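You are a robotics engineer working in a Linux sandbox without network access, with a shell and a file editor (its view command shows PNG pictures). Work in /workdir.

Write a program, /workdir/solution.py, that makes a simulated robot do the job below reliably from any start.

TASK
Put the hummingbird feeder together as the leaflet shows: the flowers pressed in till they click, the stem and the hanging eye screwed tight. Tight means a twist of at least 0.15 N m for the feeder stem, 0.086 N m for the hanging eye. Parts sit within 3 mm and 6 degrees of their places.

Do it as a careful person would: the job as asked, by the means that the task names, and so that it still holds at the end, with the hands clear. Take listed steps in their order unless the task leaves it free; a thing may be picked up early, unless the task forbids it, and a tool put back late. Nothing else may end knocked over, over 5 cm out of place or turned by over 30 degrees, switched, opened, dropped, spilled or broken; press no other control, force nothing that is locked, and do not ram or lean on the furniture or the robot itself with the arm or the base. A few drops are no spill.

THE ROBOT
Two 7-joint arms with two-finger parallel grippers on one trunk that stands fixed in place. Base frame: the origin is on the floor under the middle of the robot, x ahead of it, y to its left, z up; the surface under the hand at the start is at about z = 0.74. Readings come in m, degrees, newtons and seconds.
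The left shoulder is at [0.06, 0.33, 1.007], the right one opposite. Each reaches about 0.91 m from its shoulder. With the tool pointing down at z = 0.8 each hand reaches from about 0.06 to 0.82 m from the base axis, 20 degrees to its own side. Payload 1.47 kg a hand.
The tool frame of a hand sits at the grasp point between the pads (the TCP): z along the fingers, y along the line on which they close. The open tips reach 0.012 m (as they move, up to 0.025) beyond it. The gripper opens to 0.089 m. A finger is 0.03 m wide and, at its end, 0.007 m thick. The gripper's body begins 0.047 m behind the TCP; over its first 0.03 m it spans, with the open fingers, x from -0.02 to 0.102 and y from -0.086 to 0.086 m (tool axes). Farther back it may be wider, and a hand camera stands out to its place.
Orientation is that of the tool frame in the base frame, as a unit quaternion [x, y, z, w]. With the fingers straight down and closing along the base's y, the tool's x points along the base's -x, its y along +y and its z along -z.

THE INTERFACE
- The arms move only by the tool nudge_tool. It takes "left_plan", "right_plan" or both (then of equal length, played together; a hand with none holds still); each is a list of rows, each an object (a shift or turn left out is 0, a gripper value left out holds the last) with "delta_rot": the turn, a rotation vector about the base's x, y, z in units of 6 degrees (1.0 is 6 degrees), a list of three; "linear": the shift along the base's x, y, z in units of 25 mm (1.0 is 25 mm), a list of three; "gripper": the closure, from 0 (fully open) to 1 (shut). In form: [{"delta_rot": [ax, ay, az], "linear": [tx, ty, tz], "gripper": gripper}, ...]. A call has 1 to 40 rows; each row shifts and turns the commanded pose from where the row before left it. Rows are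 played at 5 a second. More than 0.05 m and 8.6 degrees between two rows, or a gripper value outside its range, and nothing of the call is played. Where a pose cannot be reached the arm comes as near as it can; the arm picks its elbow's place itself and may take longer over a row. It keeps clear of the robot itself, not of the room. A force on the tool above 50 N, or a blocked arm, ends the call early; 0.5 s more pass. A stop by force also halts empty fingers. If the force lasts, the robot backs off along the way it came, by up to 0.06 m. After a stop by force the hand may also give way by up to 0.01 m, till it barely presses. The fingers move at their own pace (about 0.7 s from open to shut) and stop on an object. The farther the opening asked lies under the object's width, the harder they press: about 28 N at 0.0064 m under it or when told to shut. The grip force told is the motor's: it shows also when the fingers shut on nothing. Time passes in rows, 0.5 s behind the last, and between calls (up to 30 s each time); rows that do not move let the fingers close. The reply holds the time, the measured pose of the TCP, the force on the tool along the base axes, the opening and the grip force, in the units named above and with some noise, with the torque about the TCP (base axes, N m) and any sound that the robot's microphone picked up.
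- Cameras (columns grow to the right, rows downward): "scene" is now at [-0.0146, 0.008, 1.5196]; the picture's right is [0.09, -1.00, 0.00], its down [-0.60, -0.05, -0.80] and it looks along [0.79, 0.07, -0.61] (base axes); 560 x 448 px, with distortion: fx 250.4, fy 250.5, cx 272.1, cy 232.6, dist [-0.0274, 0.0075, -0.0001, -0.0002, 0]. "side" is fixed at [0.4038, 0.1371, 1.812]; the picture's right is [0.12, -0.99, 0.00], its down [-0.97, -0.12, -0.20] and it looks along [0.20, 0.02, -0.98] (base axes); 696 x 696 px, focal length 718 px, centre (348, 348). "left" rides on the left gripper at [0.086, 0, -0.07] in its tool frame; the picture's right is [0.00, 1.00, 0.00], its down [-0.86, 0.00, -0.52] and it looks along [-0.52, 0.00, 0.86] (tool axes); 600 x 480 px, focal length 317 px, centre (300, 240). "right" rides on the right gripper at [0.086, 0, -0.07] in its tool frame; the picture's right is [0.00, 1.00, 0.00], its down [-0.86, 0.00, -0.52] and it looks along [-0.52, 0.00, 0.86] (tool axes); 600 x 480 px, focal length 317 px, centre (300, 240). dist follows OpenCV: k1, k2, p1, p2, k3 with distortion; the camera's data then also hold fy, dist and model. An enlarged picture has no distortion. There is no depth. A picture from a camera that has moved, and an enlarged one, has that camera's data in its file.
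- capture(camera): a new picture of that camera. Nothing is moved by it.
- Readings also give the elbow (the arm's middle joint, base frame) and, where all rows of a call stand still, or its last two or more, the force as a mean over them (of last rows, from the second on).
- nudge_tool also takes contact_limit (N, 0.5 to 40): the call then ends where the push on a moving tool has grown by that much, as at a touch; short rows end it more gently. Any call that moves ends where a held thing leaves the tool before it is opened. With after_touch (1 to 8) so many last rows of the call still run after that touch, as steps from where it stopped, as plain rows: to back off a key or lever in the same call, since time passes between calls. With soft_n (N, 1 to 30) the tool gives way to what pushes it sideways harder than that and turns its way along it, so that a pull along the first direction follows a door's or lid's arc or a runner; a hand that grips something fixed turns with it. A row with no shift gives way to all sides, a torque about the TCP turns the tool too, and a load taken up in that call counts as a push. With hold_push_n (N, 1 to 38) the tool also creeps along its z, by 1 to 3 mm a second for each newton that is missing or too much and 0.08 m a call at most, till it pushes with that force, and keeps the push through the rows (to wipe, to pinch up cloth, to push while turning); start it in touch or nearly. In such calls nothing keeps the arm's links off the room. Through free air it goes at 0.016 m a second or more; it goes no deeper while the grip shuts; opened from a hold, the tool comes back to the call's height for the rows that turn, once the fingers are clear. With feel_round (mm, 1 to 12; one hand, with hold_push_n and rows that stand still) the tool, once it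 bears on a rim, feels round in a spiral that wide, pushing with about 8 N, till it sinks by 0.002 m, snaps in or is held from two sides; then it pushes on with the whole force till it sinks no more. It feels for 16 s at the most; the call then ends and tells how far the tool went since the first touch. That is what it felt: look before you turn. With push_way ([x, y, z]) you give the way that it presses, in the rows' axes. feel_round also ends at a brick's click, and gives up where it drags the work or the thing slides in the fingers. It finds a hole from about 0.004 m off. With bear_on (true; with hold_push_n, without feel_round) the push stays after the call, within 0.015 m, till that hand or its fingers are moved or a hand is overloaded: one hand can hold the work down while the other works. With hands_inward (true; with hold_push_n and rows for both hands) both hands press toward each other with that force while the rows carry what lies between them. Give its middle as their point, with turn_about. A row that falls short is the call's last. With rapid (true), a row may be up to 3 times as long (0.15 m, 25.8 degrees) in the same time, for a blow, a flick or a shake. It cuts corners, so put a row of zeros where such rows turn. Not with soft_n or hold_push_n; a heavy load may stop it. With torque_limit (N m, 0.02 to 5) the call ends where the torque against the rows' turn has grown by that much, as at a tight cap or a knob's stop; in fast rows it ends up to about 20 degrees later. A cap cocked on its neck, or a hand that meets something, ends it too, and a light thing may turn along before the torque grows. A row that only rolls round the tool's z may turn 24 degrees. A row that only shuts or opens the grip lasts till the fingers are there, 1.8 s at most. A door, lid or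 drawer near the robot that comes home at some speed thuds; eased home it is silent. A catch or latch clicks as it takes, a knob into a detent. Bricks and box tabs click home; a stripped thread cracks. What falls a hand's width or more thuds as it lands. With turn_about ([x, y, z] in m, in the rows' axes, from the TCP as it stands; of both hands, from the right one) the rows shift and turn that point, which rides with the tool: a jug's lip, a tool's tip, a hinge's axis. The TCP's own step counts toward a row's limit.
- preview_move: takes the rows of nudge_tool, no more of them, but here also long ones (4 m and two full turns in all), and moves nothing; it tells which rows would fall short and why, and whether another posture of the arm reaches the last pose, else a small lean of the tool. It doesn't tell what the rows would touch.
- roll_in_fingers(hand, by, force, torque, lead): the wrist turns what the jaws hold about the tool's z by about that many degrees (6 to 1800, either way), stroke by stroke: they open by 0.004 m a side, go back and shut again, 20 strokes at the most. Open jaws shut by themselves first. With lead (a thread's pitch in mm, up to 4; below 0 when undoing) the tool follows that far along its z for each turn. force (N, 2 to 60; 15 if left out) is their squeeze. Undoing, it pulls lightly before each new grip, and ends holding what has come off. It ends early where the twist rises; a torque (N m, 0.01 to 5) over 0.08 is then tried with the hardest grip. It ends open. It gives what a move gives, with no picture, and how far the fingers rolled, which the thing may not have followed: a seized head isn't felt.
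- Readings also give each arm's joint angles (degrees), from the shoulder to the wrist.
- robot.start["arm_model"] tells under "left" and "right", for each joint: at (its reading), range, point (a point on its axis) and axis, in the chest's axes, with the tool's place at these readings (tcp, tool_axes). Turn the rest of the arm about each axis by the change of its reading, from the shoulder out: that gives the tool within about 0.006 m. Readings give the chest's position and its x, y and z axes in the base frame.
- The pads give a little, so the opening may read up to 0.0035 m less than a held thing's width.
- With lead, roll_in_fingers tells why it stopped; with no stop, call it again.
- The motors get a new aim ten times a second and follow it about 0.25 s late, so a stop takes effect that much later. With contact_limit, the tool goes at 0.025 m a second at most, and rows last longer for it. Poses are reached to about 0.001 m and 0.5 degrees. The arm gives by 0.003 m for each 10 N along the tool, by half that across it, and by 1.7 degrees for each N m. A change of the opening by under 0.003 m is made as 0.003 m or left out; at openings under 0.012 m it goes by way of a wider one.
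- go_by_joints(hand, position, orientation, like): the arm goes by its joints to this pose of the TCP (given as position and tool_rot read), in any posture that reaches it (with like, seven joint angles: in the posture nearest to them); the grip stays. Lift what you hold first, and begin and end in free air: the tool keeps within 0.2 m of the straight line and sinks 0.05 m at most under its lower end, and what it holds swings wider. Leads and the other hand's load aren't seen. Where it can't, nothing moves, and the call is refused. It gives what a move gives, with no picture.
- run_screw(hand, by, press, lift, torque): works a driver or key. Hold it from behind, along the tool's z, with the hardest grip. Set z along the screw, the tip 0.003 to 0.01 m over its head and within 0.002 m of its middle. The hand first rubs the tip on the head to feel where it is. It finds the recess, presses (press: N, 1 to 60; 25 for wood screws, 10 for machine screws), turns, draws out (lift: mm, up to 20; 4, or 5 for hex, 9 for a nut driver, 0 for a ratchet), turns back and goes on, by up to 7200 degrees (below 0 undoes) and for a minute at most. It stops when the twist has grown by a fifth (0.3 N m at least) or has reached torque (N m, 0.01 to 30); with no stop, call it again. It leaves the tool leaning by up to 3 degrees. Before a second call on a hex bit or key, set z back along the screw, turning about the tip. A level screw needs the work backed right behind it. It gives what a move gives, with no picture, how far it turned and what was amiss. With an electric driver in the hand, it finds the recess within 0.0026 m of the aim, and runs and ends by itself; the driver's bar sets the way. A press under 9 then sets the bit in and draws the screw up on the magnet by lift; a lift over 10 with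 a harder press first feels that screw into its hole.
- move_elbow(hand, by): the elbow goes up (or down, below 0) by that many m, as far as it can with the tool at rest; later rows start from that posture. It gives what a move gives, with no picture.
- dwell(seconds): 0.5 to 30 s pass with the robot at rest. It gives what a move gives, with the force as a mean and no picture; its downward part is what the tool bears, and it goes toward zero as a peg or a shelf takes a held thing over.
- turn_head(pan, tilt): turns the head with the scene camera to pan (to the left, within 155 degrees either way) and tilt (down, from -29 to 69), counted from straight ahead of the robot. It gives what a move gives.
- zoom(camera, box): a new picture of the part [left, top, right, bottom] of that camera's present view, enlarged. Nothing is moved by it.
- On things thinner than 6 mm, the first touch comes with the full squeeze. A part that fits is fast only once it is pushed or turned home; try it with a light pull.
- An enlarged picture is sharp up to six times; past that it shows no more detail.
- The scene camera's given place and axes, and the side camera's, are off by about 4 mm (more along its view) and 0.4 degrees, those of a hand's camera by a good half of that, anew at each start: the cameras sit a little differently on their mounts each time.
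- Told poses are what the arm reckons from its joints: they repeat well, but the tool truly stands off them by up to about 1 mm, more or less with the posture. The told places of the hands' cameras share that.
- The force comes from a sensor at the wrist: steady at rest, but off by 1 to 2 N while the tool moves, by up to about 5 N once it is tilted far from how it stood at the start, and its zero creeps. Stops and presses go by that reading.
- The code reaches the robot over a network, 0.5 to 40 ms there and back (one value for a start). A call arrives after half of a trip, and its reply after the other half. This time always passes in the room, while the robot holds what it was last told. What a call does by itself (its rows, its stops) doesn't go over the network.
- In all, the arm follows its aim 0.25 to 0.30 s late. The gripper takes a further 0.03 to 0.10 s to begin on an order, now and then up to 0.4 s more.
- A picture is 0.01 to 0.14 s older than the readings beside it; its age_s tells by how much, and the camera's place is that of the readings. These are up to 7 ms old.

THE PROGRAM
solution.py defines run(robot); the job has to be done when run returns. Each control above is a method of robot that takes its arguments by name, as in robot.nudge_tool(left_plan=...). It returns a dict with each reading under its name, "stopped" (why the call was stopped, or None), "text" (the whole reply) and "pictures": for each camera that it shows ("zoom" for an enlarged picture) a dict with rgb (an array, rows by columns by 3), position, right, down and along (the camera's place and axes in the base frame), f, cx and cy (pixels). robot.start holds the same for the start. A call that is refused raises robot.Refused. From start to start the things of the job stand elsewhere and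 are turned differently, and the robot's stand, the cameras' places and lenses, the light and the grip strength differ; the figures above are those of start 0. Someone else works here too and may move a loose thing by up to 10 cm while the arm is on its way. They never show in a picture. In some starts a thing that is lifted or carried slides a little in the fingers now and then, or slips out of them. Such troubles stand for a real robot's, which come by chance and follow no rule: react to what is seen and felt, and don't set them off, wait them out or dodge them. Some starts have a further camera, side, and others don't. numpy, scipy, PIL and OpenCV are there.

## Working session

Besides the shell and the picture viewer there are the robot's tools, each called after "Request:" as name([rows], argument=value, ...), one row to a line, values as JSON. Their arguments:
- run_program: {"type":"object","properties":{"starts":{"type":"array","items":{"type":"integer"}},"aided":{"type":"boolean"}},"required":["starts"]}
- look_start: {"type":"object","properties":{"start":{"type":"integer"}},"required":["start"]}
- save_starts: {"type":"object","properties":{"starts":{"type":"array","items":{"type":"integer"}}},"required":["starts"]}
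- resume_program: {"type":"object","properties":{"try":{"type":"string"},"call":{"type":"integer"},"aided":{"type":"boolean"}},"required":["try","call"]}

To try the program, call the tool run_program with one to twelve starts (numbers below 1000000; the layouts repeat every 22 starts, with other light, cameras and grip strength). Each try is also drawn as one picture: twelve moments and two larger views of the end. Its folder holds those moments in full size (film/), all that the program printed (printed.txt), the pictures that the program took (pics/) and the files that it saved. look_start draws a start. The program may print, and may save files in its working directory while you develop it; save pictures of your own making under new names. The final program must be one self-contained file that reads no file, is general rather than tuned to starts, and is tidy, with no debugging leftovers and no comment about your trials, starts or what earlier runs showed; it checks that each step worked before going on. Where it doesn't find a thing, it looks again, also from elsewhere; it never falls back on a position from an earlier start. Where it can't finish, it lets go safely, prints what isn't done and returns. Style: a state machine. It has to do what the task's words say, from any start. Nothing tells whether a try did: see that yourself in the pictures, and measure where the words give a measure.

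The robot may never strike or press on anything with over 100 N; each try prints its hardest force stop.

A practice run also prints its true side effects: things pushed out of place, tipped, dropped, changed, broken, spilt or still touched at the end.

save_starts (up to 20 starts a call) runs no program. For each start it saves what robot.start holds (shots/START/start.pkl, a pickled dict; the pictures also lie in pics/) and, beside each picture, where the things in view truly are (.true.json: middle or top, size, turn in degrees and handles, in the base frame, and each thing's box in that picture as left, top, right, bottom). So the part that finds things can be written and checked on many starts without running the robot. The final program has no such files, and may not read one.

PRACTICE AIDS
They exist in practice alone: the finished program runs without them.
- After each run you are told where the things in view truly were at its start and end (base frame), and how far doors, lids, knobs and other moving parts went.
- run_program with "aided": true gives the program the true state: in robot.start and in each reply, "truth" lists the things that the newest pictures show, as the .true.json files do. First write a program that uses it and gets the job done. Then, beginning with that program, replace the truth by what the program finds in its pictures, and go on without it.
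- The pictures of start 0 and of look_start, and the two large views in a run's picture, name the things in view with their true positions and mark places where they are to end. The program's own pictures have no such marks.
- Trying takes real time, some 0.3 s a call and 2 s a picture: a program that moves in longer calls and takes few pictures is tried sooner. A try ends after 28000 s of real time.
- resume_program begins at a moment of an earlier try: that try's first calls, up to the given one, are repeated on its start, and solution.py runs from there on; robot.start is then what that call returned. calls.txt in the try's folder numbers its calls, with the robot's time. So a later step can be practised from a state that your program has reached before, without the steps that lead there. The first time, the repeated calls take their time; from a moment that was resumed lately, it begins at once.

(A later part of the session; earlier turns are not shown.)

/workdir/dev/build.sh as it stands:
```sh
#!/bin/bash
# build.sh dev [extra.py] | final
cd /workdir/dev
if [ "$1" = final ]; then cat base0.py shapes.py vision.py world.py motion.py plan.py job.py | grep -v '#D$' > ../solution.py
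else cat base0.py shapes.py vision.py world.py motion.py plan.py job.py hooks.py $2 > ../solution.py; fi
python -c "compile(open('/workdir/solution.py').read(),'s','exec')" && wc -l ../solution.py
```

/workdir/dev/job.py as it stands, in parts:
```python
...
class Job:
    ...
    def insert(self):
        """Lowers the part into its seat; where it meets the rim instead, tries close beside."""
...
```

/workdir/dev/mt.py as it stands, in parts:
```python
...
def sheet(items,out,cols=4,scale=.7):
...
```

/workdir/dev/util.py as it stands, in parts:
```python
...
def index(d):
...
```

Request:
run_program(starts=[320,306,400,401,402,403,404,405,406,407], aided=true)

```text
start 320: the program ran to its end; ended at 1390 s after 942 calls; force stops 0; side effects: none; picture: runs/050_start320/film.png
truly, at the start (base frame, m): feeder basin middle [0.668, 0.137, 0.778], turned -77.0 degrees; feeder cover middle [0.673, 0.374, 0.755], turned -88.0 degrees; ant moat middle [0.777, -0.072, 0.753], turned -98.0 degrees; moat seal middle [0.722, -0.169, 0.744], turned -117.0 degrees; feeder flower middle [0.565, -0.014, 0.757], turned -98.0 degrees; feeder flower middle [0.556, -0.078, 0.757], turned -98.0 degrees; feeder flower middle [0.547, -0.141, 0.757], turned -98.0 degrees; feeder flower middle [0.628, -0.023, 0.757], turned -98.0 degrees; feeder flower middle [0.619, -0.086, 0.757], turned -98.0 degrees; feeder flower middle [0.611, -0.15, 0.757], turned -98.0 degrees; feeder stem middle [0.693, -0.011, 0.791], turned -98.0 degrees; hanging eye middle [0.693, -0.086, 0.764], turned -101.0 degrees; flower block middle [0.588, -0.082, 0.749], turned -98.0 degrees
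truly, at the end (base frame, m): feeder basin middle [0.659, 0.209, 0.778], turned 119.0 degrees; feeder cover middle [0.659, 0.209, 0.789], turned 86.0 degrees; ant moat middle [0.66, 0.209, 0.876], turned -129.0 degrees; moat seal middle [0.66, 0.209, 0.89], turned -24.0 degrees; feeder flower middle [0.609, 0.185, 0.785], turned 127.0 degrees; feeder flower middle [0.706, 0.177, 0.785], turned 132.0 degrees; feeder flower middle [0.613, 0.24, 0.785], turned -110.0 degrees; feeder flower middle [0.664, 0.265, 0.785], turned -31.0 degrees; feeder flower middle [0.71, 0.233, 0.785], turned 125.0 degrees; feeder flower middle [0.655, 0.153, 0.785], turned -179.0 degrees; feeder stem middle [0.659, 0.209, 0.855], turned 128.0 degrees; hanging eye middle [0.659, 0.209, 0.918], turned 11.0 degrees

start 306: the program ran to its end; ended at 1887 s after 1238 calls; force stops 0; side effects: none; picture: runs/050_start306/film.png
truly, at the start (base frame, m): feeder basin middle [0.716, 0.143, 0.778], turned -100.0 degrees; feeder cover middle [0.683, 0.418, 0.755], turned -110.0 degrees; ant moat middle [0.81, -0.122, 0.753], turned -51.0 degrees; moat seal middle [0.742, -0.148, 0.744], turned -80.0 degrees; feeder flower middle [0.545, -0.021, 0.757], turned -89.0 degrees; feeder flower middle [0.546, -0.085, 0.757], turned -89.0 degrees; feeder flower middle [0.547, -0.149, 0.757], turned -89.0 degrees; feeder flower middle [0.609, -0.02, 0.757], turned -89.0 degrees; feeder flower middle [0.61, -0.084, 0.757], turned -89.0 degrees; feeder flower middle [0.611, -0.148, 0.757], turned -89.0 degrees; feeder stem middle [0.858, 0.014, 0.791], turned -91.0 degrees; hanging eye middle [0.678, -0.102, 0.764], turned -128.0 degrees; flower block middle [0.578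, -0.085, 0.749], turned -89.0 degrees
truly, at the end (base frame, m): feeder basin middle [0.639, 0.138, 0.778], turned 163.0 degrees; feeder cover middle [0.639, 0.139, 0.789], turned 133.0 degrees; ant moat middle [0.64, 0.138, 0.876], turned 86.0 degrees; moat seal middle [0.64, 0.138, 0.89], turned 56.0 degrees; feeder flower middle [0.601, 0.18, 0.785], turned 164.0 degrees; feeder flower middle [0.622, 0.085, 0.785], turned -165.0 degrees; feeder flower middle [0.694, 0.151, 0.785], turned -97.0 degrees; feeder flower middle [0.656, 0.193, 0.785], turned 107.0 degrees; feeder flower middle [0.584, 0.127, 0.785], turned -174.0 degrees; feeder flower middle [0.677, 0.098, 0.785], turned -146.0 degrees; feeder stem middle [0.639, 0.138, 0.855], turned -112.0 degrees; hanging eye middle [0.639, 0.138, 0.918], turned -24.0 degrees

start 400: the program ran to its end; ended at 1306 s after 890 calls; force stops 0; side effects: none; picture: runs/050_start400/film.png
truly, at the start (base frame, m): feeder basin middle [0.7, 0.157, 0.778], turned -88.0 degrees; feeder cover middle [0.669, 0.437, 0.755], turned -75.0 degrees; ant moat middle [0.758, -0.058, 0.753], turned -73.0 degrees; moat seal middle [0.739, -0.199, 0.744], turned -98.0 degrees; feeder flower middle [0.592, -0.027, 0.757], turned -89.0 degrees; feeder flower middle [0.594, -0.091, 0.757], turned -89.0 degrees; feeder flower middle [0.595, -0.155, 0.757], turned -89.0 degrees; feeder flower middle [0.656, -0.026, 0.757], turned -89.0 degrees; feeder flower middle [0.658, -0.09, 0.757], turned -89.0 degrees; feeder flower middle [0.659, -0.154, 0.757], turned -89.0 degrees; feeder stem middle [0.77, 0.019, 0.791], turned -61.0 degrees; hanging eye middle [0.796, -0.15, 0.764], turned -77.0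 degrees; flower block middle [0.626, -0.09, 0.749], turned -89.0 degrees
truly, at the end (base frame, m): feeder basin middle [0.641, 0.134, 0.778], turned 153.0 degrees; feeder cover middle [0.641, 0.135, 0.789], turned 136.0 degrees; ant moat middle [0.641, 0.134, 0.876], turned -114.0 degrees; moat seal middle [0.641, 0.134, 0.89], turned 176.0 degrees; feeder flower middle [0.655, 0.189, 0.785], turned 145.0 degrees; feeder flower middle [0.682, 0.096, 0.785], turned -178.0 degrees; feeder flower middle [0.601, 0.174, 0.785], turned 124.0 degrees; feeder flower middle [0.588, 0.119, 0.785], turned -139.0 degrees; feeder flower middle [0.695, 0.151, 0.785], turned 109.0 degrees; feeder flower middle [0.628, 0.08, 0.785], turned -157.0 degrees; feeder stem middle [0.641, 0.134, 0.855], turned 101.0 degrees; hanging eye middle [0.641, 0.134, 0.918], turned -9.0 degrees

start 401: the program ran to its end; ended at 1118 s after 656 calls; force stops 0; side effects: none; picture: runs/050_start401/film.png
truly, at the start (base frame, m): feeder basin middle [0.721, 0.145, 0.778], turned -97.0 degrees; feeder cover middle [0.663, 0.421, 0.755], turned -123.0 degrees; ant moat middle [0.819, -0.018, 0.753], turned -59.0 degrees; moat seal middle [0.736, -0.105, 0.744], turned -120.0 degrees; feeder flower middle [0.606, -0.025, 0.757], turned -99.0 degrees; feeder flower middle [0.596, -0.088, 0.757], turned -99.0 degrees; feeder flower middle [0.587, -0.152, 0.757], turned -99.0 degrees; feeder flower middle [0.669, -0.035, 0.757], turned -99.0 degrees; feeder flower middle [0.66, -0.098, 0.757], turned -99.0 degrees; feeder flower middle [0.65, -0.161, 0.757], turned -99.0 degrees; feeder stem middle [0.883, 0.075, 0.791], turned -103.0 degrees; hanging eye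 middle [0.715, -0.227, 0.764], turned -121.0 degrees; flower block middle [0.628, -0.093, 0.749], turned -99.0 degrees
truly, at the end (base frame, m): feeder basin middle [0.654, 0.253, 0.778], turned -97.0 degrees; feeder cover middle [0.655, 0.253, 0.789], turned -142.0 degrees; ant moat middle [0.819, -0.018, 0.753], turned -59.0 degrees; moat seal middle [0.736, -0.105, 0.744], turned -120.0 degrees; feeder flower middle [0.707, 0.232, 0.785], turned -78.0 degrees; feeder flower middle [0.611, 0.219, 0.785], turned 149.0 degrees; feeder flower middle [0.699, 0.288, 0.785], turned 11.0 degrees; feeder flower middle [0.603, 0.274, 0.785], turned -48.0 degrees; feeder flower middle [0.663, 0.197, 0.785], turned -95.0 degrees; feeder flower middle [0.647, 0.308, 0.785], turned -126.0 degrees; feeder stem middle [0.91, -0.008, 0.752], turned -10.0 degrees; hanging eye middle [0.715, -0.227, 0.764], turned -121.0 degrees

start 402: the program ran to its end; ended at 1410 s after 967 calls; force stops 0; side effects: none; picture: runs/050_start402/film.png
truly, at the start (base frame, m): feeder basin middle [0.665, 0.165, 0.778], turned -84.0 degrees; feeder cover middle [0.736, 0.403, 0.755], turned -94.0 degrees; ant moat middle [0.767, -0.103, 0.753], turned -90.0 degrees; moat seal middle [0.655, -0.216, 0.744], turned -97.0 degrees; feeder flower middle [0.588, 0.015, 0.757], turned -98.0 degrees; feeder flower middle [0.58, -0.048, 0.757], turned -98.0 degrees; feeder flower middle [0.571, -0.111, 0.757], turned -98.0 degrees; feeder flower middle [0.652, 0.007, 0.757], turned -98.0 degrees; feeder flower middle [0.643, -0.057, 0.757], turned -98.0 degrees; feeder flower middle [0.634, -0.12, 0.757], turned -98.0 degrees; feeder stem middle [0.82, -0.004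, 0.791], turned -89.0 degrees; hanging eye middle [0.763, -0.238, 0.764], turned -116.0 degrees; flower block middle [0.611, -0.052, 0.749], turned -98.0 degrees
truly, at the end (base frame, m): feeder basin middle [0.653, 0.189, 0.778], turned -89.0 degrees; feeder cover middle [0.653, 0.189, 0.789], turned -149.0 degrees; ant moat middle [0.653, 0.188, 0.876], turned -86.0 degrees; moat seal middle [0.653, 0.189, 0.89], turned -61.0 degrees; feeder flower middle [0.702, 0.162, 0.785], turned -54.0 degrees; feeder flower middle [0.604, 0.216, 0.785], turned -45.0 degrees; feeder flower middle [0.654, 0.133, 0.785], turned 107.0 degrees; feeder flower middle [0.701, 0.218, 0.785], turned 24.0 degrees; feeder flower middle [0.651, 0.245, 0.785], turned 92.0 degrees; feeder flower middle [0.605, 0.16, 0.785], turned -63.0 degrees; feeder stem middle [0.653, 0.189, 0.855], turned 5.0 degrees; hanging eye middle [0.653, 0.189, 0.918], turned -124.0 degrees

start 403: the program ran to its end; ended at 1660 s after 1067 calls; force stops 0; side effects: none; picture: runs/050_start403/film.png
truly, at the start (base frame, m): feeder basin middle [0.689, 0.142, 0.778], turned -80.0 degrees; feeder cover middle [0.765, 0.401, 0.755], turned -113.0 degrees; ant moat middle [0.804, -0.074, 0.753], turned -65.0 degrees; moat seal middle [0.739, -0.148, 0.744], turned -61.0 degrees; feeder flower middle [0.606, -0.035, 0.757], turned -116.0 degrees; feeder flower middle [0.577, -0.092, 0.757], turned -116.0 degrees; feeder flower middle [0.549, -0.15, 0.757], turned -116.0 degrees; feeder flower middle [0.663, -0.064, 0.757], turned -116.0 degrees; feeder flower middle [0.634, -0.121, 0.757], turned -116.0 degrees; feeder flower middle [0.606, -0.178, 0.757], turned -116.0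 degrees; feeder stem middle [0.865, 0.067, 0.791], turned -111.0 degrees; hanging eye middle [0.897, -0.142, 0.764], turned -107.0 degrees; flower block middle [0.606, -0.107, 0.749], turned -116.0 degrees
truly, at the end (base frame, m): feeder basin middle [0.685, 0.224, 0.778], turned 136.0 degrees; feeder cover middle [0.686, 0.225, 0.789], turned 87.0 degrees; ant moat middle [0.685, 0.224, 0.876], turned 5.0 degrees; moat seal middle [0.685, 0.224, 0.89], turned -68.0 degrees; feeder flower middle [0.733, 0.195, 0.785], turned 45.0 degrees; feeder flower middle [0.636, 0.199, 0.785], turned 155.0 degrees; feeder flower middle [0.736, 0.251, 0.785], turned 127.0 degrees; feeder flower middle [0.689, 0.281, 0.785], turned 39.0 degrees; feeder flower middle [0.683, 0.169, 0.785], turned 38.0 degrees; feeder flower middle [0.639, 0.255, 0.785], turned -149.0 degrees; feeder stem middle [0.685, 0.224, 0.855], turned -5.0 degrees; hanging eye middle [0.685, 0.224, 0.918], turned -170.0 degrees; flower block middle [0.606, -0.106, 0.749], turned -116.0 degrees

start 404: the program ran to its end; ended at 1642 s after 1097 calls; force stops 0; side effects: none; picture: runs/050_start404/film.png
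truly, at the start (base frame, m): feeder basin middle [0.662, 0.152, 0.778], turned -102.0 degrees; feeder cover middle [0.685, 0.409, 0.755], turned -104.0 degrees; ant moat middle [0.758, -0.085, 0.753], turned -124.0 degrees; moat seal middle [0.743, -0.176, 0.744], turned -111.0 degrees; feeder flower middle [0.605, -0.022, 0.757], turned -99.0 degrees; feeder flower middle [0.594, -0.085, 0.757], turned -99.0 degrees; feeder flower middle [0.584, -0.148, 0.757], turned -99.0 degrees; feeder flower middle [0.668, -0.032, 0.757], turned -99.0 degrees; feeder flower middle [0.658, -0.096, 0.757], turned -99.0 degrees; feeder flower middle [0.647, -0.159, 0.757], turned -99.0 degrees; feeder stem middle [0.82, 0.087, 0.791], turned -112.0 degrees; hanging eye middle [0.833, -0.167, 0.764], turned -57.0 degrees; flower block middle [0.626, -0.09, 0.749], turned -99.0 degrees
truly, at the end (base frame, m): feeder basin middle [0.615, 0.237, 0.778], turned -178.0 degrees; feeder cover middle [0.615, 0.237, 0.789], turned -140.0 degrees; ant moat middle [0.615, 0.237, 0.876], turned -144.0 degrees; moat seal middle [0.615, 0.237, 0.89], turned -131.0 degrees; feeder flower middle [0.667, 0.218, 0.785], turned -150.0 degrees; feeder flower middle [0.605, 0.292, 0.785], turned -154.0 degrees; feeder flower middle [0.624, 0.182, 0.785], turned -162.0 degrees; feeder flower middle [0.562, 0.257, 0.785], turned -15.0 degrees; feeder flower middle [0.572, 0.201, 0.785], turned 156.0 degrees; feeder flower middle [0.658, 0.273, 0.785], turned 154.0 degrees; feeder stem middle [0.615, 0.237, 0.855], turned 179.0 degrees; hanging eye middle [0.615, 0.237, 0.918], turned 13.0 degrees

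start 405: the program ran to its end; ended at 1530 s after 1016 calls; force stops 0; side effects: none; picture: runs/050_start405/film.png
truly, at the start (base frame, m): feeder basin middle [0.7, 0.149, 0.778], turned -88.0 degrees; feeder cover middle [0.765, 0.385, 0.755], turned -89.0 degrees; ant moat middle [0.834, -0.111, 0.753], turned -74.0 degrees; moat seal middle [0.654, -0.222, 0.744], turned -93.0 degrees; feeder flower middle [0.618, -0.001, 0.757], turned -112.0 degrees; feeder flower middle [0.595, -0.06, 0.757], turned -112.0 degrees; feeder flower middle [0.571, -0.12, 0.757], turned -112.0 degrees; feeder flower middle [0.678, -0.025, 0.757], turned -112.0 degrees; feeder flower middle [0.654, -0.084, 0.757], turned -112.0 degrees; feeder flower middle [0.63, -0.144, 0.757], turned -112.0 degrees; feeder stem middle [0.792, 0.016, 0.791], turned -65.0 degrees; hanging eye middle [0.783, -0.233, 0.764], turned -107.0 degrees; flower block middle [0.624, -0.072, 0.749], turned -112.0 degrees
truly, at the end (base frame, m): feeder basin middle [0.64, 0.18, 0.778], turned -178.0 degrees; feeder cover middle [0.64, 0.181, 0.789], turned 152.0 degrees; ant moat middle [0.641, 0.18, 0.876], turned -41.0 degrees; moat seal middle [0.64, 0.18, 0.89], turned -102.0 degrees; feeder flower middle [0.642, 0.125, 0.785], turned -176.0 degrees; feeder flower middle [0.638, 0.237, 0.785], turned 129.0 degrees; feeder flower middle [0.689, 0.154, 0.785], turned 108.0 degrees; feeder flower middle [0.59, 0.207, 0.785], turned 147.0 degrees; feeder flower middle [0.592, 0.151, 0.785], turned -161.0 degrees; feeder flower middle [0.687, 0.21, 0.785], turned 103.0 degrees; feeder stem middle [0.64, 0.18, 0.855], turned -4.0 degrees; hanging eye middle [0.64,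 0.18, 0.918], turned -131.0 degrees

start 406: the program ran to its end; ended at 1575 s after 888 calls; force stops 0; side effects: none; picture: runs/050_start406/film.png
truly, at the start (base frame, m): feeder basin middle [0.713, 0.169, 0.778], turned -90.0 degrees; feeder cover middle [0.705, 0.383, 0.755], turned -90.0 degrees; ant moat middle [0.816, -0.102, 0.753], turned -91.0 degrees; moat seal middle [0.745, -0.139, 0.744], turned -90.0 degrees; feeder flower middle [0.564, -0.017, 0.757], turned -64.0 degrees; feeder flower middle [0.593, -0.074, 0.757], turned -64.0 degrees; feeder flower middle [0.621, -0.132, 0.757], turned -64.0 degrees; feeder flower middle [0.622, 0.011, 0.757], turned -64.0 degrees; feeder flower middle [0.65, -0.046, 0.757], turned -64.0 degrees; feeder flower middle [0.679, -0.103, 0.757], turned -64.0 degrees; feeder stem middle [0.806, 0.05, 0.791], turned -65.0 degrees; hanging eye middle [0.796, -0.24, 0.764], turned -96.0 degrees; flower block middle [0.621, -0.06, 0.749], turned -64.0 degrees
truly, at the end (base frame, m): feeder basin middle [0.643, 0.275, 0.778], turned -90.0 degrees; feeder cover middle [0.643, 0.275, 0.789], turned -144.0 degrees; ant moat middle [0.795, -0.099, 0.753], turned -89.0 degrees; moat seal middle [0.745, -0.139, 0.744], turned -90.0 degrees; feeder flower middle [0.638, 0.331, 0.785], turned -141.0 degrees; feeder flower middle [0.593, 0.299, 0.785], turned -37.0 degrees; feeder flower middle [0.689, 0.308, 0.785], turned 12.0 degrees; feeder flower middle [0.694, 0.252, 0.785], turned -48.0 degrees; feeder flower middle [0.649, 0.22, 0.785], turned -14.0 degrees; feeder flower middle [0.559, 0.118, 0.749], turned -138.0 degrees; feeder stem middle [0.806, 0.05, 0.791], turned -65.0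 degrees; hanging eye middle [0.796, -0.24, 0.764], turned -96.0 degrees

start 407: the program ran to its end; ended at 867 s after 477 calls; force stops 0; side effects: hf flower on the floor; picture: runs/050_start407/film.png
truly, at the start (base frame, m): feeder basin middle [0.68, 0.16, 0.778], turned -69.0 degrees; feeder cover middle [0.704, 0.42, 0.755], turned -105.0 degrees; ant moat middle [0.766, -0.086, 0.753], turned -92.0 degrees; moat seal middle [0.67, -0.222, 0.744], turned -117.0 degrees; feeder flower middle [0.557, -0.03, 0.757], turned -74.0 degrees; feeder flower middle [0.574, -0.092, 0.757], turned -74.0 degrees; feeder flower middle [0.592, -0.153, 0.757], turned -74.0 degrees; feeder flower middle [0.619, -0.013, 0.757], turned -74.0 degrees; feeder flower middle [0.636, -0.074, 0.757], turned -74.0 degrees; feeder flower middle [0.653, -0.136, 0.757], turned -74.0 degrees; feeder stem middle [0.832, 0.014, 0.791], turned -63.0 degrees; hanging eye middle [0.834, -0.058, 0.764], turned -72.0 degrees; flower block middle [0.605, -0.083, 0.749], turned -74.0 degrees
truly, at the end (base frame, m): feeder basin middle [0.68, 0.16, 0.778], turned -69.0 degrees; feeder cover middle [0.679, 0.16, 0.789], turned -127.0 degrees; ant moat middle [0.766, -0.086, 0.753], turned -92.0 degrees; moat seal middle [0.67, -0.222, 0.744], turned -117.0 degrees; feeder flower middle [0.734, 0.153, 0.785], turned -64.0 degrees; feeder flower middle [0.389, -0.009, 0.009], turned -43.0 degrees; feeder flower middle [0.713, 0.205, 0.785], turned 33.0 degrees; feeder flower middle [0.623, 0.167, 0.785], turned -59.0 degrees; feeder flower middle [0.644, 0.116, 0.785], turned -134.0 degrees; feeder flower middle [0.657, 0.212, 0.785], turned -122.0 degrees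; feeder stem middle [0.832, 0.014, 0.791], turned -63.0 degrees; hanging eye middle [0.834, -0.058, 0.764], turned -72.0 degrees
```

```bash
cd /workdir; wc -l solution.py; python dev/sb.py 050 | cut -c1-760
```

```text
1874 solution.py
== 050_start306
 n0-64 l0>seat DROP:cover [.683 .417 .755 0] l0>seat => ok
 n147-230 l0>seat DROP:flower [.602 -.014 .767 49] l0>seat !APPROACH:_flower_not_as_seen@177 s.76:49/49 r36>seat => ok
 n230-368 l0>seat DROP:flower [.525 -.106 .769 180] l0>seat !APPROACH:_flower_not_as_seen@268 s.73:179/180 l64>90 s.83:90/90 l32>49 s.75:50/50 l48>seat => ok
 n436-583 l36>0 l40>0 DROP:stem !SET_DOWN:_stopped_row_6_(left_hand@463 [.878 .008 .791 0] l48>0 l0>seat => ok
 n583-971 r16>seat DROP:moat [.731 -.215 .753 180] r16>seat !APPROACH:_ant_moat_not_as_seen@617 s.96:179/180 r-24>99 s.80:82/82 l-48>seat !INSERT:_ant_moat_met_nothing_where@686 s.75:82/82 l-48>seat !INSERT:_ant_moat_met_nothing_where@744 s.72:82/82 l-48>seat !INSERT:_ant_moat_met_nothing_where@789 s.77:82/82 l-48>seat !INSERT:_ant_moat_met_nothing_where@838 !SLIP@861 l0>seat !APPROACH:_ant_moat_not_as_seen@878 s.93:180/180 l36>99 !SET_DOWN:_stopped_row_14_(left_han@911 s.96:180/180 l36>99 l0>seat => ok
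 n971-1077 r0>0 DROP:seal [.762 -.174 .744 0] r4>0 l0>seat => ok
 n1077-1233 l12>0 DROP:eye [.680 -.101 .764 0] l12>0 l0>seat => ok
   The feeder is assembled.
== 050_start320
 n0-141 l0>seat DROP:cover [.672 .228 .786 21] l0>0 !APPROACH:_left_hand_fell_short_of_@43 l4>0 !APPROACH:_left_hand_fell_short_of_@52 s.82:21/21 l20>0 l0>seat !SLIP@105 l0>seat => ok
 n231-295 l0>seat DROP:flower [.580 .050 .750 49] s.83:49/49 l0>seat => ok
 n325-489 s.74:49/49 DRAW@335 s.84:50/49 l-20>seat DROP:flower [.574 -.007 .769 180] l0>seat !APPROACH:_flower_not_as_seen@385 s.60:179/180 l64>90 s.85:90/90 l16>49 s.74:50/50 l32>seat => ok
 n489-632 r4>0 l0>seat DROP:stem !SET_DOWN:_stopped_row_6_(left_hand@538 [.658 .058 .791 0] l0>seat => ok
 n663-773 r0>0 DROP:seal [.698 -.050 .749 90] r0>0 !APPROACH:_seal_not_as_seen@701 s.53:89/90 r0>55 s.61:0/0 l0>seat => ok
 n773-937 r0>0 l0>seat DROP:eye [.564 .086 .764 0] r0>0 r4>0 l0>seat => ok
   The feeder is assembled.
== 050_start400
 n0-77 !LOCATE:_basin's_post_not_where_@8 l0>seat DROP:cover [.669 .356 .755 0] l0>seat => ok
 n108-179 l0>seat DROP:flower [] s.76:1/0 l12>seat => ok
 n310-515 l16>0 l0>seat DROP:stem [.814 .279 .752 90] l4>0 !APPROACH:_stem_not_as_seen@367 s.78:90/90 l12>90 s.66:89/90 l60>0 l0>seat => ok
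 n515-674 r12>seat DROP:moat [.758 -.058 .773 0] l16>seat !APPROACH:_ant_moat_not_as_seen@548 s.86:178/0 DRAW@578 s.88:179/0 NUDGE@606 s.89:179/180 l56>99 s.90:0/0 l0>seat => ok
 n674-773 r4>0 DROP:seal [.622 -.073 .762 0] s.94:2/0 r16>0 l0>seat => ok
   The feeder is assembled.
== 050_start401
 n0-69 l0>seat DROP:cover [.682 .334 .755 0] l0>seat => ok
 n112-169 l0>seat DROP:flower [.639 .061 .751 180] s.44:12/180 l0>seat => ok
 n275-425 s.63:179/180 DRAW@285 s.64:180/180 l64>90 s.81:89/90 l12>49 s.72:50/50 l32>seat DROP:flower [.579 .117 .750 49] s.83:50/49 l-16>seat => ok
 n425-654 l40>0 DROP:stem !SET_DOWN:_stopped_row_7_(left_hand@443 [.910 -.008 .752 90] s.79:90/90 NUDGE@465 !NUDGE:_there_no_way_take_stem@465 s.35:88/90 s.73:90/90 NUDGE@485 !NUDGE:_there_no_way_take_stem@485 s.82:89/90 NUDGE@498 !NUDGE:_there_no_way_take_stem@498 s.34:87/90 s.84:90/90 NUDGE@516 !NUDGE:_there_no_way_take_stem@516 s.33:87/90 s.78:90/90 NUDGE@533 !NUDGE:_there_no_way_take_stem@533 s.76:89/90 NUDGE@546 !NUDGE:_there_no_way_take_stem@546 s.81 ... s.36:88/90 s.78:90/90 NUDGE@618 !NUDGE:_there_no_way_take_stem@618 s.33:87/90 s.78:90/90 NUDGE@636 !NUDGE:_there_no_way_take_stem@636 s.28:71/90 s.82:90/90 NUDGE@654 !NUDGE:_there_no_way_take_stem@654 => Not done: stem, ant moat, seal, hanging eye
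== 050_start402
 n0-76 !LOCATE:_basin's_post_not_where_@8 l4>seat !SLIP@35 l4>seat => ok
 n165-298 l0>seat DROP:flower [.573 .030 .769 180] l0>seat !APPROACH:_flower_not_as_seen@204 s.69:180/180 l64>90 s.85:90/90 l8>49 s.72:50/50 l28>seat => ok
 n387-524 l28>0 DROP:stem [.780 .172 .791 0] l8>0 l0>seat => ok
 n524-588 r24>seat DROP:moat [.776 -.101 .753 0] r24>seat => ok
 n588-720 r0>0 DROP:seal [.585 -.050 .762 0] s.66:1/0 r0>0 l0>seat !AIM:_seal_has_slid_too_far_fingers@679 l0>seat => ok
 n720-962 r0>0 DROP:eye [.696 -.076 .748 104] r0>0 !APPROACH:_hanging_eye_not_as_seen@760 s.76:103/104 NUDGE@779 s.72:103/104 NUDGE@792 s.81:104/104 NUDGE@805 s.78:104/104 r-36>14 !GRIP:_right_hand_fell_short_of_its@822 s.73:103/104 r52>14 s.82:0/0 l0>seat => ok
   The feeder is assembled.
== 050_start403
 n36-113 DRAW@42 l0>seat DROP:flower [.551 .065 .750 49] s.71:49/49 l0>seat => ok
 n235-342 s.72:49/49 l8>seat DROP:flower [.551 .065 .750 49 .561 .002 .749 49] s.72:49/49 s.82:49/49 l0>49 s.51:51/50 s.73:49/49 l-28>seat => ok
 n397-595 l36>0 DROP:stem !SET_DOWN:_left_hand_fell_short_of_@417 [.873 .065 .791 0] l40>0 l0>seat !SLIP@466 s.80:90/90 l-32>0 l0>seat => ok
 n595-746 r32>seat !APPROACH:_ant_moat_not_as_seen@601 r32>seat DROP:moat [.765 -.020 .766 82] l20>seat !APPROACH:_ant_moat_not_as_seen@643 s.60:82/82 l64>seat !GRIP:_fingers_met_something_way_an@668 s.81:82/82 l64>seat => ok
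 n746-842 r0>0 DROP:seal [.700 -.074 .749 90] s.68:91/90 NUDGE@783 s.83:1/0 r0>0 l0>seat => ok
 n842-1062 r52>0 DROP:eye [.861 -.113 .748 104] r36>0 !APPROACH:_hanging_eye_not_as_seen@876 s.70:103/104 NUDGE@895 r40>0 !APPROACH:_hanging_eye_not_as_seen@904 s.78:103/104 NUDGE@923 r36>0 !APPROACH:_hanging_eye_not_as_seen@932 s.75:103/104 NUDGE@951 s.76:102/104 r52>14 s.84:0/0 l0>seat => ok
   The feeder is assembled.
== 050_start404
 n0-129 l0>seat !APPROACH:_cover_not_as_seen@18 l0>seat DROP:cover [.717 .249 .781 17] l0>0 !APPROACH:_cover_not_as_seen@60 s.78:18/18 l8>0 l0>seat => ok
 n129-195 l0>seat !INSERT:_flower_met_nothing_where_f@147 DROP:flower [.697 .112 .797 0] s.82:1/0 l0>seat => ok
 n228-291 l0>seat DROP:flower [.697 .061 .751 180] s.60:179/180 l0>seat => ok
 n473-699 l20>0 l0>seat DROP:stem [.782 .149 .752 90] s.76:89/90 l12>90 s.79:90/90 l44>0 !SLIP@563 s.83:90/90 l44>0 l0>seat => ok
 n699-765 r24>seat DROP:moat [.777 -.087 .753 0] r24>seat => ok
 n765-855 r0>0 DROP:seal [.669 -.008 .762 0] s.85:1/0 r0>0 l0>seat => ok
 n855-1092 r20>0 DROP:eye [.772 -.015 .748 104] r16>0 !APPROACH:_hanging_eye_not_as_seen@893 s.76:103/104 NUDGE@912 s.71:103/104 NUDGE@925 s.77:103/104 NUDGE@938 s.80:104/104 NUDGE@951 s.78:104/104 NUDGE@964 s.74:104/104 r64>14 s.84:0/0 l0>seat => ok
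   The feeder is assembled.
== 050_start405
 n0-173 l0>seat DROP:cover [.733 .270 .779 16] l0>0 !APPROACH:_left_hand_fell_short_of_@35 l8>0 !APPROACH:_left_hand_fell_short_of_@44 l8>0 !APPROACH:_left_hand_fell_short_of_@53 l16>0 !APPROACH:_left_hand_fell_short_of_@62 l24>seat !APPROACH:_cover_not_as_seen@78 s.78:15/14 s.78:15/14 l28>0 l0>seat !SLIP@136 l0>seat => ok
 n386-591 l20>0 DROP:stem [.776 .121 .791 0] l8>0 l0>seat !SLIP@452 s.75:90/90 l28>0 l0>seat => ok
 n591-646 r24>seat DROP:moat [.762 .033 .753 0] l12>seat => ok
 n646-773 r0>0 DROP:seal [.578 -.080 .762 0] s.39:2/0 s.08:53/0 SEARCH@686 NUDGE@689 !NUDGE:_there_no_way_take_seal@689 s.29:139/0 s.38:52/0 SEARCH@705 s? s.08:52/0 SEARCH@716 NUDGE@719 !NUDGE:_there_no_way_take_seal@719 s.65:1/0 r0>0 l0>seat => ok
 n773-1011 r4>0 DROP:eye [.801 -.258 .748 104] r8>0 !APPROACH:_hanging_eye_not_as_seen@810 s.76:103/104 r20>104 !SLIP@843 r4>0 !APPROACH:_hanging_eye_not_as_seen@856 s.67:103/104 r-16>104 s.70:103/104 l40>14 s.80:0/0 l0>seat => ok
   The feeder is assembled.
== 050_start406
 n0-105 l0>seat DROP:cover [.705 .318 .777 15] l0>seat !APPROACH:_cover_not_as_seen@47 s.77:15/15 l-12>0 l0>seat => ok
 n105-181 DRAW@110 l0>seat DROP:flower [.666 .083 .751 180] s.61:179/180 l0>seat => ok
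 n217-365 s.67:179/180 l0>seat DROP:flower [.666 .084 .751 180 .717 -.039 .749 49] s.84:50/49 s.62:179/180 r0>49 s.47:63/50 s.10:57/50 s.64:179/180 l60>seat !APPROACH:_flower_not_as_seen@310 s.65:50/50 s.02:7/50 s.59:179/180 l28>seat => ok
 n400-582 s.62:179/180 l8>seat DROP:flower [.666 .084 .751 180 .878 -.070 .749 49] s.89:49/49 s.68:179/180 DRAW@452 s.64:179/180 s.79:49/49 l64>90 s.81:89/90 s.89:49/49 l12>49 s.72:50/50 s.87:49/49 l32>seat => ok
 n582-887 s.83:49/49 NUDGE@591 s.85:50/50 r60>49 s.22:76/49 s.37:82/49 SEARCH@638 SEARCH@642 s.31:52/49 SEARCH@649 SEARCH@652 SEARCH@654 s.32:82/49 SEARCH@661 SEARCH@664 !SEARCH:_flower_nowhere_be_seen@664 s.88:49/49 l-40>seat !INSERT:_flower_met_nothing_where_f@704 s.14:72/50 s.37:82/50 SEARCH@731 SEARCH@734 s.37:82/50 SEARCH@741 SEARCH@744 SEARCH@746 s.30:81/50 SEARCH@753 SEARCH@756 !SEARCH:_flower_nowhere_be_seen@756 s.76:49/50 l-40>seat !INSERT:_flower ... 101 l0>49 s.16:44/50 s.36:82/50 SEARCH@843 SEARCH@846 s.36:37/50 SEARCH@853 SEARCH@856 s.32:82/50 SEARCH@863 s.29:138/50 SEARCH@869 SEARCH@872 !SEARCH:_flower_nowhere_be_seen@872 s.34:82/50 SEARCH@884 => Not done: flower, stem, ant moat, seal, hanging eye
== 050_start407
 n0-75 l0>seat DROP:cover [.689 .367 .755 0] l0>seat => ok
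 n75-133 l0>seat DROP:flower [] s.53:3/0 l0>seat => ok
 n161-218 l0>seat DROP:flower [.501 .116 .751 180] l0>seat => ok
 n270-473 SEARCH@275 s.63:180/180 l64>90 DROP:flower [.389 -.009 .009 49] SEARCH@311 SEARCH@313 SEARCH@319 SEARCH@322 SEARCH@324 SEARCH@328 SEARCH@331 !SEARCH:_flower_nowhere_be_seen@331 SEARCH@339 SEARCH@341 SEARCH@344 SEARCH@347 SEARCH@349 SEARCH@352 SEARCH@355 !SEARCH:_flower_nowhere_be_seen@355 SEARCH@363 SEARCH@365 SEARCH@368 SEARCH@371 SEARCH@373 SEARCH@376 SEARCH@379 !SEARCH:_flower_nowhere_be_seen@379 SEARCH@387 SEARCH@389 SEARCH@392 SEARCH@395 SEA ... RCH@433 SEARCH@436 SEARCH@439 !SEARCH:_flower_nowhere_be_seen@439 SEARCH@447 SEARCH@449 SEARCH@452 SEARCH@455 SEARCH@457 SEARCH@460 SEARCH@463 !SEARCH:_flower_nowhere_be_seen@463 SEARCH@471 SEARCH@473 => Not done: flower, stem, ant moat, seal, hanging eye
```

```bash
cd /workdir; dev/build.sh final; cat dev/pn.py | head -20; python dev/pn.py 050_start406 582 735 170
```

```text
1730 ../solution.py
# pn.py RUN from_call to_call [width]: the printed log between two calls
import sys,re
t=open(f'/workdir/runs/{sys.argv[1]}/printed.txt').read().rstrip(); t=re.sub(r'\n     ',' | ',t); n=0
for l in t.split('\n'):
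    m=re.match(r'[A-Z_]+ n=(\d+)',l)
    if m: n=int(m.group(1))
    if int(sys.argv[2])<=n<=int(sys.argv[3]) and ('|' in l or not m) and not l.startswith(('SURVEY','LOCATE')):
        l=re.sub(r' t=\d+','',l); l=re.sub(r' tilt 0/0','',l); l=re.sub(r'\| stroke ([\d.]+) [^|]*False ',r's\1 ',l); print(l[:int(sys.argv[4]) if len(sys.argv)>4 else 260])
CHECK n=582 | feeder [0.6402 0.2713 0.7400] -24.0 vs[-0.8 1.3 -0.0] | check [0.6631 0.1395 0.8578] 0.695
STUDY n=587 | study [0.8731 -0.0736 0.7520] 0.835 ([0.8806 -0.0624 0.7434] 49.4 -107.8 vs[-2.0 -4.3 14.1 tilt 49/49]) | grounded vs[-2.0 -4.3 13.0 tilt 49/49]
NUDGE n=591 | nudge right <[0.8700 -0.0809 0.7882] y48 l64> [-0.048 0.013 0.000] True | nudged [-46.84 12.33 -11.54] [2.30 0.60 4.60]
STUDY n=600 | study [0.8507 -0.0633 0.7493] 0.856 ([0.8785 -0.0610 0.7435] 50.2 -141.7 vs[-3.8 -4.1 10.9 tilt 50/50]) | grounded vs[-3.8 -4.2 10.0 tilt 50/50]
CHOOSE n=605 | move flower right <[0.8539 -0.0806 0.7661] y38 l60> <[0.5557 0.1072 0.7696] y160 l-39> False 49.0
APPROACH n=606 | look [0.11 0.40 0.00] 0.875 vs[-3.6 -3.8 10.0 tilt 50/50]
GRIP n=609 | gap 0.029 [27.90] [0.30 1.00 -0.80] | gripped [-4.98 0.03 38.90] 0.756 vs[-3.6 -3.8 10.0 tilt 50/50] | bias [0.40 0.05 -0.46]
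SET_DOWN n=619 | set down [0.64 -0.06 0.36]
STUDY n=629 | study [0.5750 0.1000 0.7501] 0.227 ([0.5534 0.0882 0.7343] 75.5 -48.5 vs[-15.5 -10.6 -3.1 tilt 76/49])
STUDY n=634 | study [0.8055 -0.2414 0.7520] 0.373 ([0.8136 -0.2421 0.7698] 81.5 172.5 vs[221.7 -326.5 31.0 tilt 82/49])
SEARCH n=638 | stock 4 0.683 ()
SEARCH n=642 | stock 4 0.683 ([0.7989 -0.2462 0.7520])
STUDY n=645 | study [0.7989 -0.2462 0.7520] 0.315 ([0.7895 -0.2297 0.7510] 51.9 -50.2 vs[218.3 -327.8 21.0 tilt 52/49])
SEARCH n=649 | stock 4 0.683 ()
SEARCH n=652 | stock 4 0.683 ()
SEARCH n=654 | stock 4 0.683 ([0.7953 -0.2437 0.7520])
STUDY n=657 | study [0.7953 -0.2437 0.7520] 0.320 ([0.8127 -0.2414 0.7680] 81.5 173.2 vs[220.8 -326.3 29.1 tilt 82/49])
SEARCH n=661 | stock 4 0.683 ()
Setback in SEARCH: the flower is nowhere to be seen
STUDY n=672 | study [0.5788 0.0842 0.7520] 0.880 ([0.5842 0.0943 0.7432] 49.2 -120.6 vs[-2.9 -4.2 13.9 tilt 49/49]) | grounded vs[-3.3 -4.0 13.0 tilt 49/49]
CHOOSE n=676 | move flower left <[0.5690 0.0695 0.7715] y-121 l-40> <[0.5936 0.2352 0.8151] y50 l9> True 0.000
APPROACH n=677 | look [1.63 2.19 0.00] 0.829 vs[-1.7 -1.8 13.0 tilt 49/49]
GRIP n=680 | gap 0.029 [27.30] [-0.60 1.90 2.90] | gripped [-6.25 0.06 44.78] 0.722 vs[0.3 0.2 14.0 tilt 49/49] | bias [3.25 0.09 -4.16]
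AIM n=694 | held [0.31 1.28 0.03] 0.741 | held is vs[-0.4 -3.3 -3.8 tilt 0/1] | target [1.32 -0.51 -0.00] 0.965
INSERT n=697 | down [0.000 0.000 0.000] 3.7 [0.20 0.90 0.70] True None | down [0.000 0.000 0.000] 3.3 [0.20 1.00 0.10] True None
AIM n=701 | held [0.12 -0.18 0.02] 0.742 | held is vs[-0.9 -2.6 -4.5 tilt 0/1] | target [0.49 0.04 -0.00] 0.947
INSERT n=704 | down [0.000 0.000 0.000] 3.4 [-0.10 0.80 0.00] True None | down [0.000 0.000 0.000] -5.7 [0.00 1.00 0.00] False None
Setback in INSERT: the flower met nothing where the feeder should be
SET_DOWN n=707 | set down [1.60 3.51 -0.35]
STUDY n=722 | study [0.5816 0.0890 0.7490] 0.141 ([0.5581 0.0910 0.7305] 71.6 -97.7 vs[-28.6 -7.2 -6.0 tilt 72/50])
STUDY n=726 | study [0.8076 -0.2403 0.7520] 0.373 ([0.8132 -0.2422 0.7694] 81.6 171.7 vs[217.3 -325.4 29.6 tilt 82/50])
SEARCH n=731 | stock 4 0.686 ()
SEARCH n=734 | stock 4 0.686 ([0.8039 -0.2484 0.7520])
```

```bash
cd /workdir; cat dev/lg.py; python dev/pn.py 050_start306 640 700 170
```

```text
import pickle,sys,numpy as np
L=pickle.load(open(sys.argv[1]+'/log.pkl','rb')); a,b=int(sys.argv[2]),int(sys.argv[3]); names=sys.argv[4:]
for e in L:
    if a<=e['n']<=b:
        k=e['args']; h='right' if 'right_plan' in k else 'left'; pl=k.get(h+'_plan')
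        s=''
        if pl:
            d=np.sum([r.get('linear',[0,0,0]) for r in pl],0)*25; w=np.sum([r.get('delta_rot',[0,0,0]) for r in pl],0)*6
            s=f"{h[0]} n{len(pl)} d{np.round(d,1).tolist()} w{round(w[2])} "+(f"g{pl[0]['gripper']:.2f}" if 'gripper' in pl[0] else '')+str({x:y for x,y in k.items() if 'plan' not in x} or '')
            s+=f" t{e['t']} p{e[h+'_position']} F{e[h+'_contact_force']} Tz{e[h+'_torque'][2]} gap{e[h+'_finger_gap']} {e.get('heard','')} {(e['stopped'] or '')[:60]}"
        else: s=e['call']+' '+str(e['tag'])
        tr=[(t['centre'],t['yaw'],t['tilt']) for t in e.get('truth',[]) for n in names if t['name'].endswith(n)]
        print(e['n'],e['stack'][min(3,len(e['stack'])-1)] if pl else e['stack'][1],s,tr or '')
GRIP n=640 | gap 0.052 [21.50] [0.20 0.90 1.30] | gripped [0.21 0.59 4.42] 0.461 vs[-1.2 4.0 -0.0 tilt 179/180] | bias [-1.42 0.01 1.53]
SET_DOWN n=654 | set down [1.32 -0.22 1.39]
STUDY n=664 | study [0.5750 0.3400 0.7697] 0.807 ([0.5660 0.3247 0.7640] 81.8 56.0 vs[1.7 1.3 14.8 tilt 82/82]) | grounded vs[1.8 1.4 15.0 tilt 82/82]
CHOOSE n=668 | move ant moat left <[0.5874 0.3565 0.7747] y56 l-48> <[0.6434 0.1326 0.9024] y42 l34> True 0.000
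APPROACH n=669 | look [0.87 0.65 -0.00] 0.943 vs[2.7 2.0 15.0 tilt 82/82]
GRIP n=672 | gap 0.054 [21.90] [0.10 0.70 0.00] | gripped [-24.16 0.19 42.23] 0.569 vs[-3.0 -5.8 15.9 tilt 82/82] | bias [3.51 -0.04 -4.28]
AIM n=683 | held [-0.64 -0.08 -0.43] 0.707 | held is vs[-1.7 -0.8 -8.2] | target [0.35 -0.41 0.00] 0.808
INSERT n=686 | down [0.000 0.000 0.000] 32.7 [0.000 -0.100 0.000] True None | down [0.000 0.000 0.000] -4.5 [-0.10 0.30 0.00] False None
Setback in INSERT: the ant moat met nothing where the feeder should be
SET_DOWN n=694 | set down [-5.06 -7.37 0.62]
```

```bash
cd /workdir; cat dev/mt.py dev/util.py 2>/dev/null | head -50; python - <<'E'
import sys; sys.path.insert(0,'dev')
from dv import *
d='runs/050_start406'; I=index(d)
print([(e['n'],e['camera'],e['tag']) for e in I if 625<e['n']<680])
sel=[e for e in I if e['n'] in range(626,642) or e['n'] in range(672,677)]
sheet([(cv2.imread(e['file']),f"{e['n']} {e['tag']}") for e in sel][:12],'v/m.png',4,.55)
E
```

```text
import sys; sys.path.insert(0,'/workdir/dev')
from util import *
def sheet(items,out,cols=4,scale=.7):
    ims=[]
    for im,label in items:
        im=cv2.resize(im,None,fx=scale,fy=scale,interpolation=cv2.INTER_AREA).copy()
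        cv2.putText(im,label,(4,14),0,.45,(255,255,255),3);cv2.putText(im,label,(4,14),0,.45,(0,0,0),1); ims.append(im)
    h=max(i.shape[0] for i in ims);w=max(i.shape[1] for i in ims);rows=(len(ims)+cols-1)//cols
    S=np.zeros((rows*h,cols*w,3),np.uint8)
    for k,i in enumerate(ims): S[k//cols*h:k//cols*h+i.shape[0],k%cols*w:k%cols*w+i.shape[1]]=i
    cv2.imwrite(out,S)
if __name__=='__main__':
    I=index(sys.argv[1]); a,b=int(sys.argv[2]),int(sys.argv[3])
    sheet([(cv2.imread(e['file']),f"{k} {e['tag']} {e['camera']}") for k,e in list(enumerate(I))[a:b]],'v/m.png',int(sys.argv[4]) if len(sys.argv)>4 else 4,float(sys.argv[5]) if len(sys.argv)>5 else .7)
import json,cv2,numpy as np,sys
sys.path.insert(0,'/workdir')
from mont import mont
def load(f):
    f=f.replace('.png','').replace('.json','')
    p=json.load(open(f+'.json'))
    for k in('position','right','down','along'): p[k]=np.array(p[k])
    p['rgb']=cv2.imread(f+'.png')[...,::-1].copy()
    return p
def proj(p,X):
    d=np.array(X)-np.array(p['position'])
    z=d@np.array(p['along'])
    return np.stack([p['cx']+p['f']*(d@np.array(p['right']))/z, p['cy']+p['f']*(d@np.array(p['down']))/z],-1)
def sideview(p,xy,half,z0,z1,res=6,grid=5):
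    c=np.array([*xy,0.]);d=c-p['position'];d[2]=0;d/=np.linalg.norm(d);e=np.array([d[1],-d[0],0])
    a=np.arange(-half,half,1/res);z=np.arange(z1,z0,-1/res)
    X=c+a[None,:,None]*e/1000+(0.74+z[:,None,None]/1000)*np.array([0,0,1])
    uv=proj(p,X).astype(np.float32)
    im=cv2.remap(p['rgb'][...,::-1].copy(),uv[...,0],uv[...,1],cv2.INTER_CUBIC)
    o=im.copy()
    for g in range(-200,200,grid):
        x=int((g+half)*res);y=int((z1-g)*res)
        cv2.line(o,(x,0),(x,9999),(255,255,255),1);cv2.line(o,(0,y),(9999,y),(255,255,255),1)
    im=cv2.addWeighted(im,.75,o,.25,0)
    for g in range(-200,200,10):
        x=int((g+half)*res);y=int((z1-g)*res)
        cv2.putText(im,str(g),(x-8,12),0,.4,(255,0,0),1);cv2.putText(im,str(g),(0,y+4),0,.4,(255,0,0),1)
    return im
def topview(p,xy,z,half,res=6,grid=5):
    a=np.arange(-half,half,1/res)/1000
    X=np.stack(np.broadcast_arrays(xy[0]-a[:,None],xy[1]-a[None,:],z),-1)
    uv=proj(p,X).astype(np.float32)
    im=cv2.remap(p['rgb'][...,::-1].copy(),uv[...,0],uv[...,1],cv2.INTER_CUBIC)
    if grid:
        o=im.copy()
        for g in range(-200,200,grid):
[(628, 'scene', 'SURVEY'), (629, 'scene', 'SURVEY'), (632, 'right', 'STUDY'), (634, 'right', 'STUDY'), (636, 'right', 'STUDY'), (638, 'right', 'STUDY'), (642, 'left', 'SEARCH'), (645, 'right', 'SEARCH'), (647, 'right', 'STUDY'), (649, 'right', 'STUDY'), (652, 'left', 'SEARCH'), (654, 'left', 'SEARCH'), (657, 'right', 'SEARCH'), (659, 'right', 'STUDY'), (661, 'right', 'STUDY'), (664, 'left', 'SEARCH'), (666, 'scene', 'SURVEY'), (667, 'scene', 'SURVEY'), (669, 'left', 'LOCATE'), (671, 'scene', 'SURVEY'), (672, 'scene', 'SURVEY'), (674, 'left', 'STUDY'), (676, 'left', 'STUDY')]
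```

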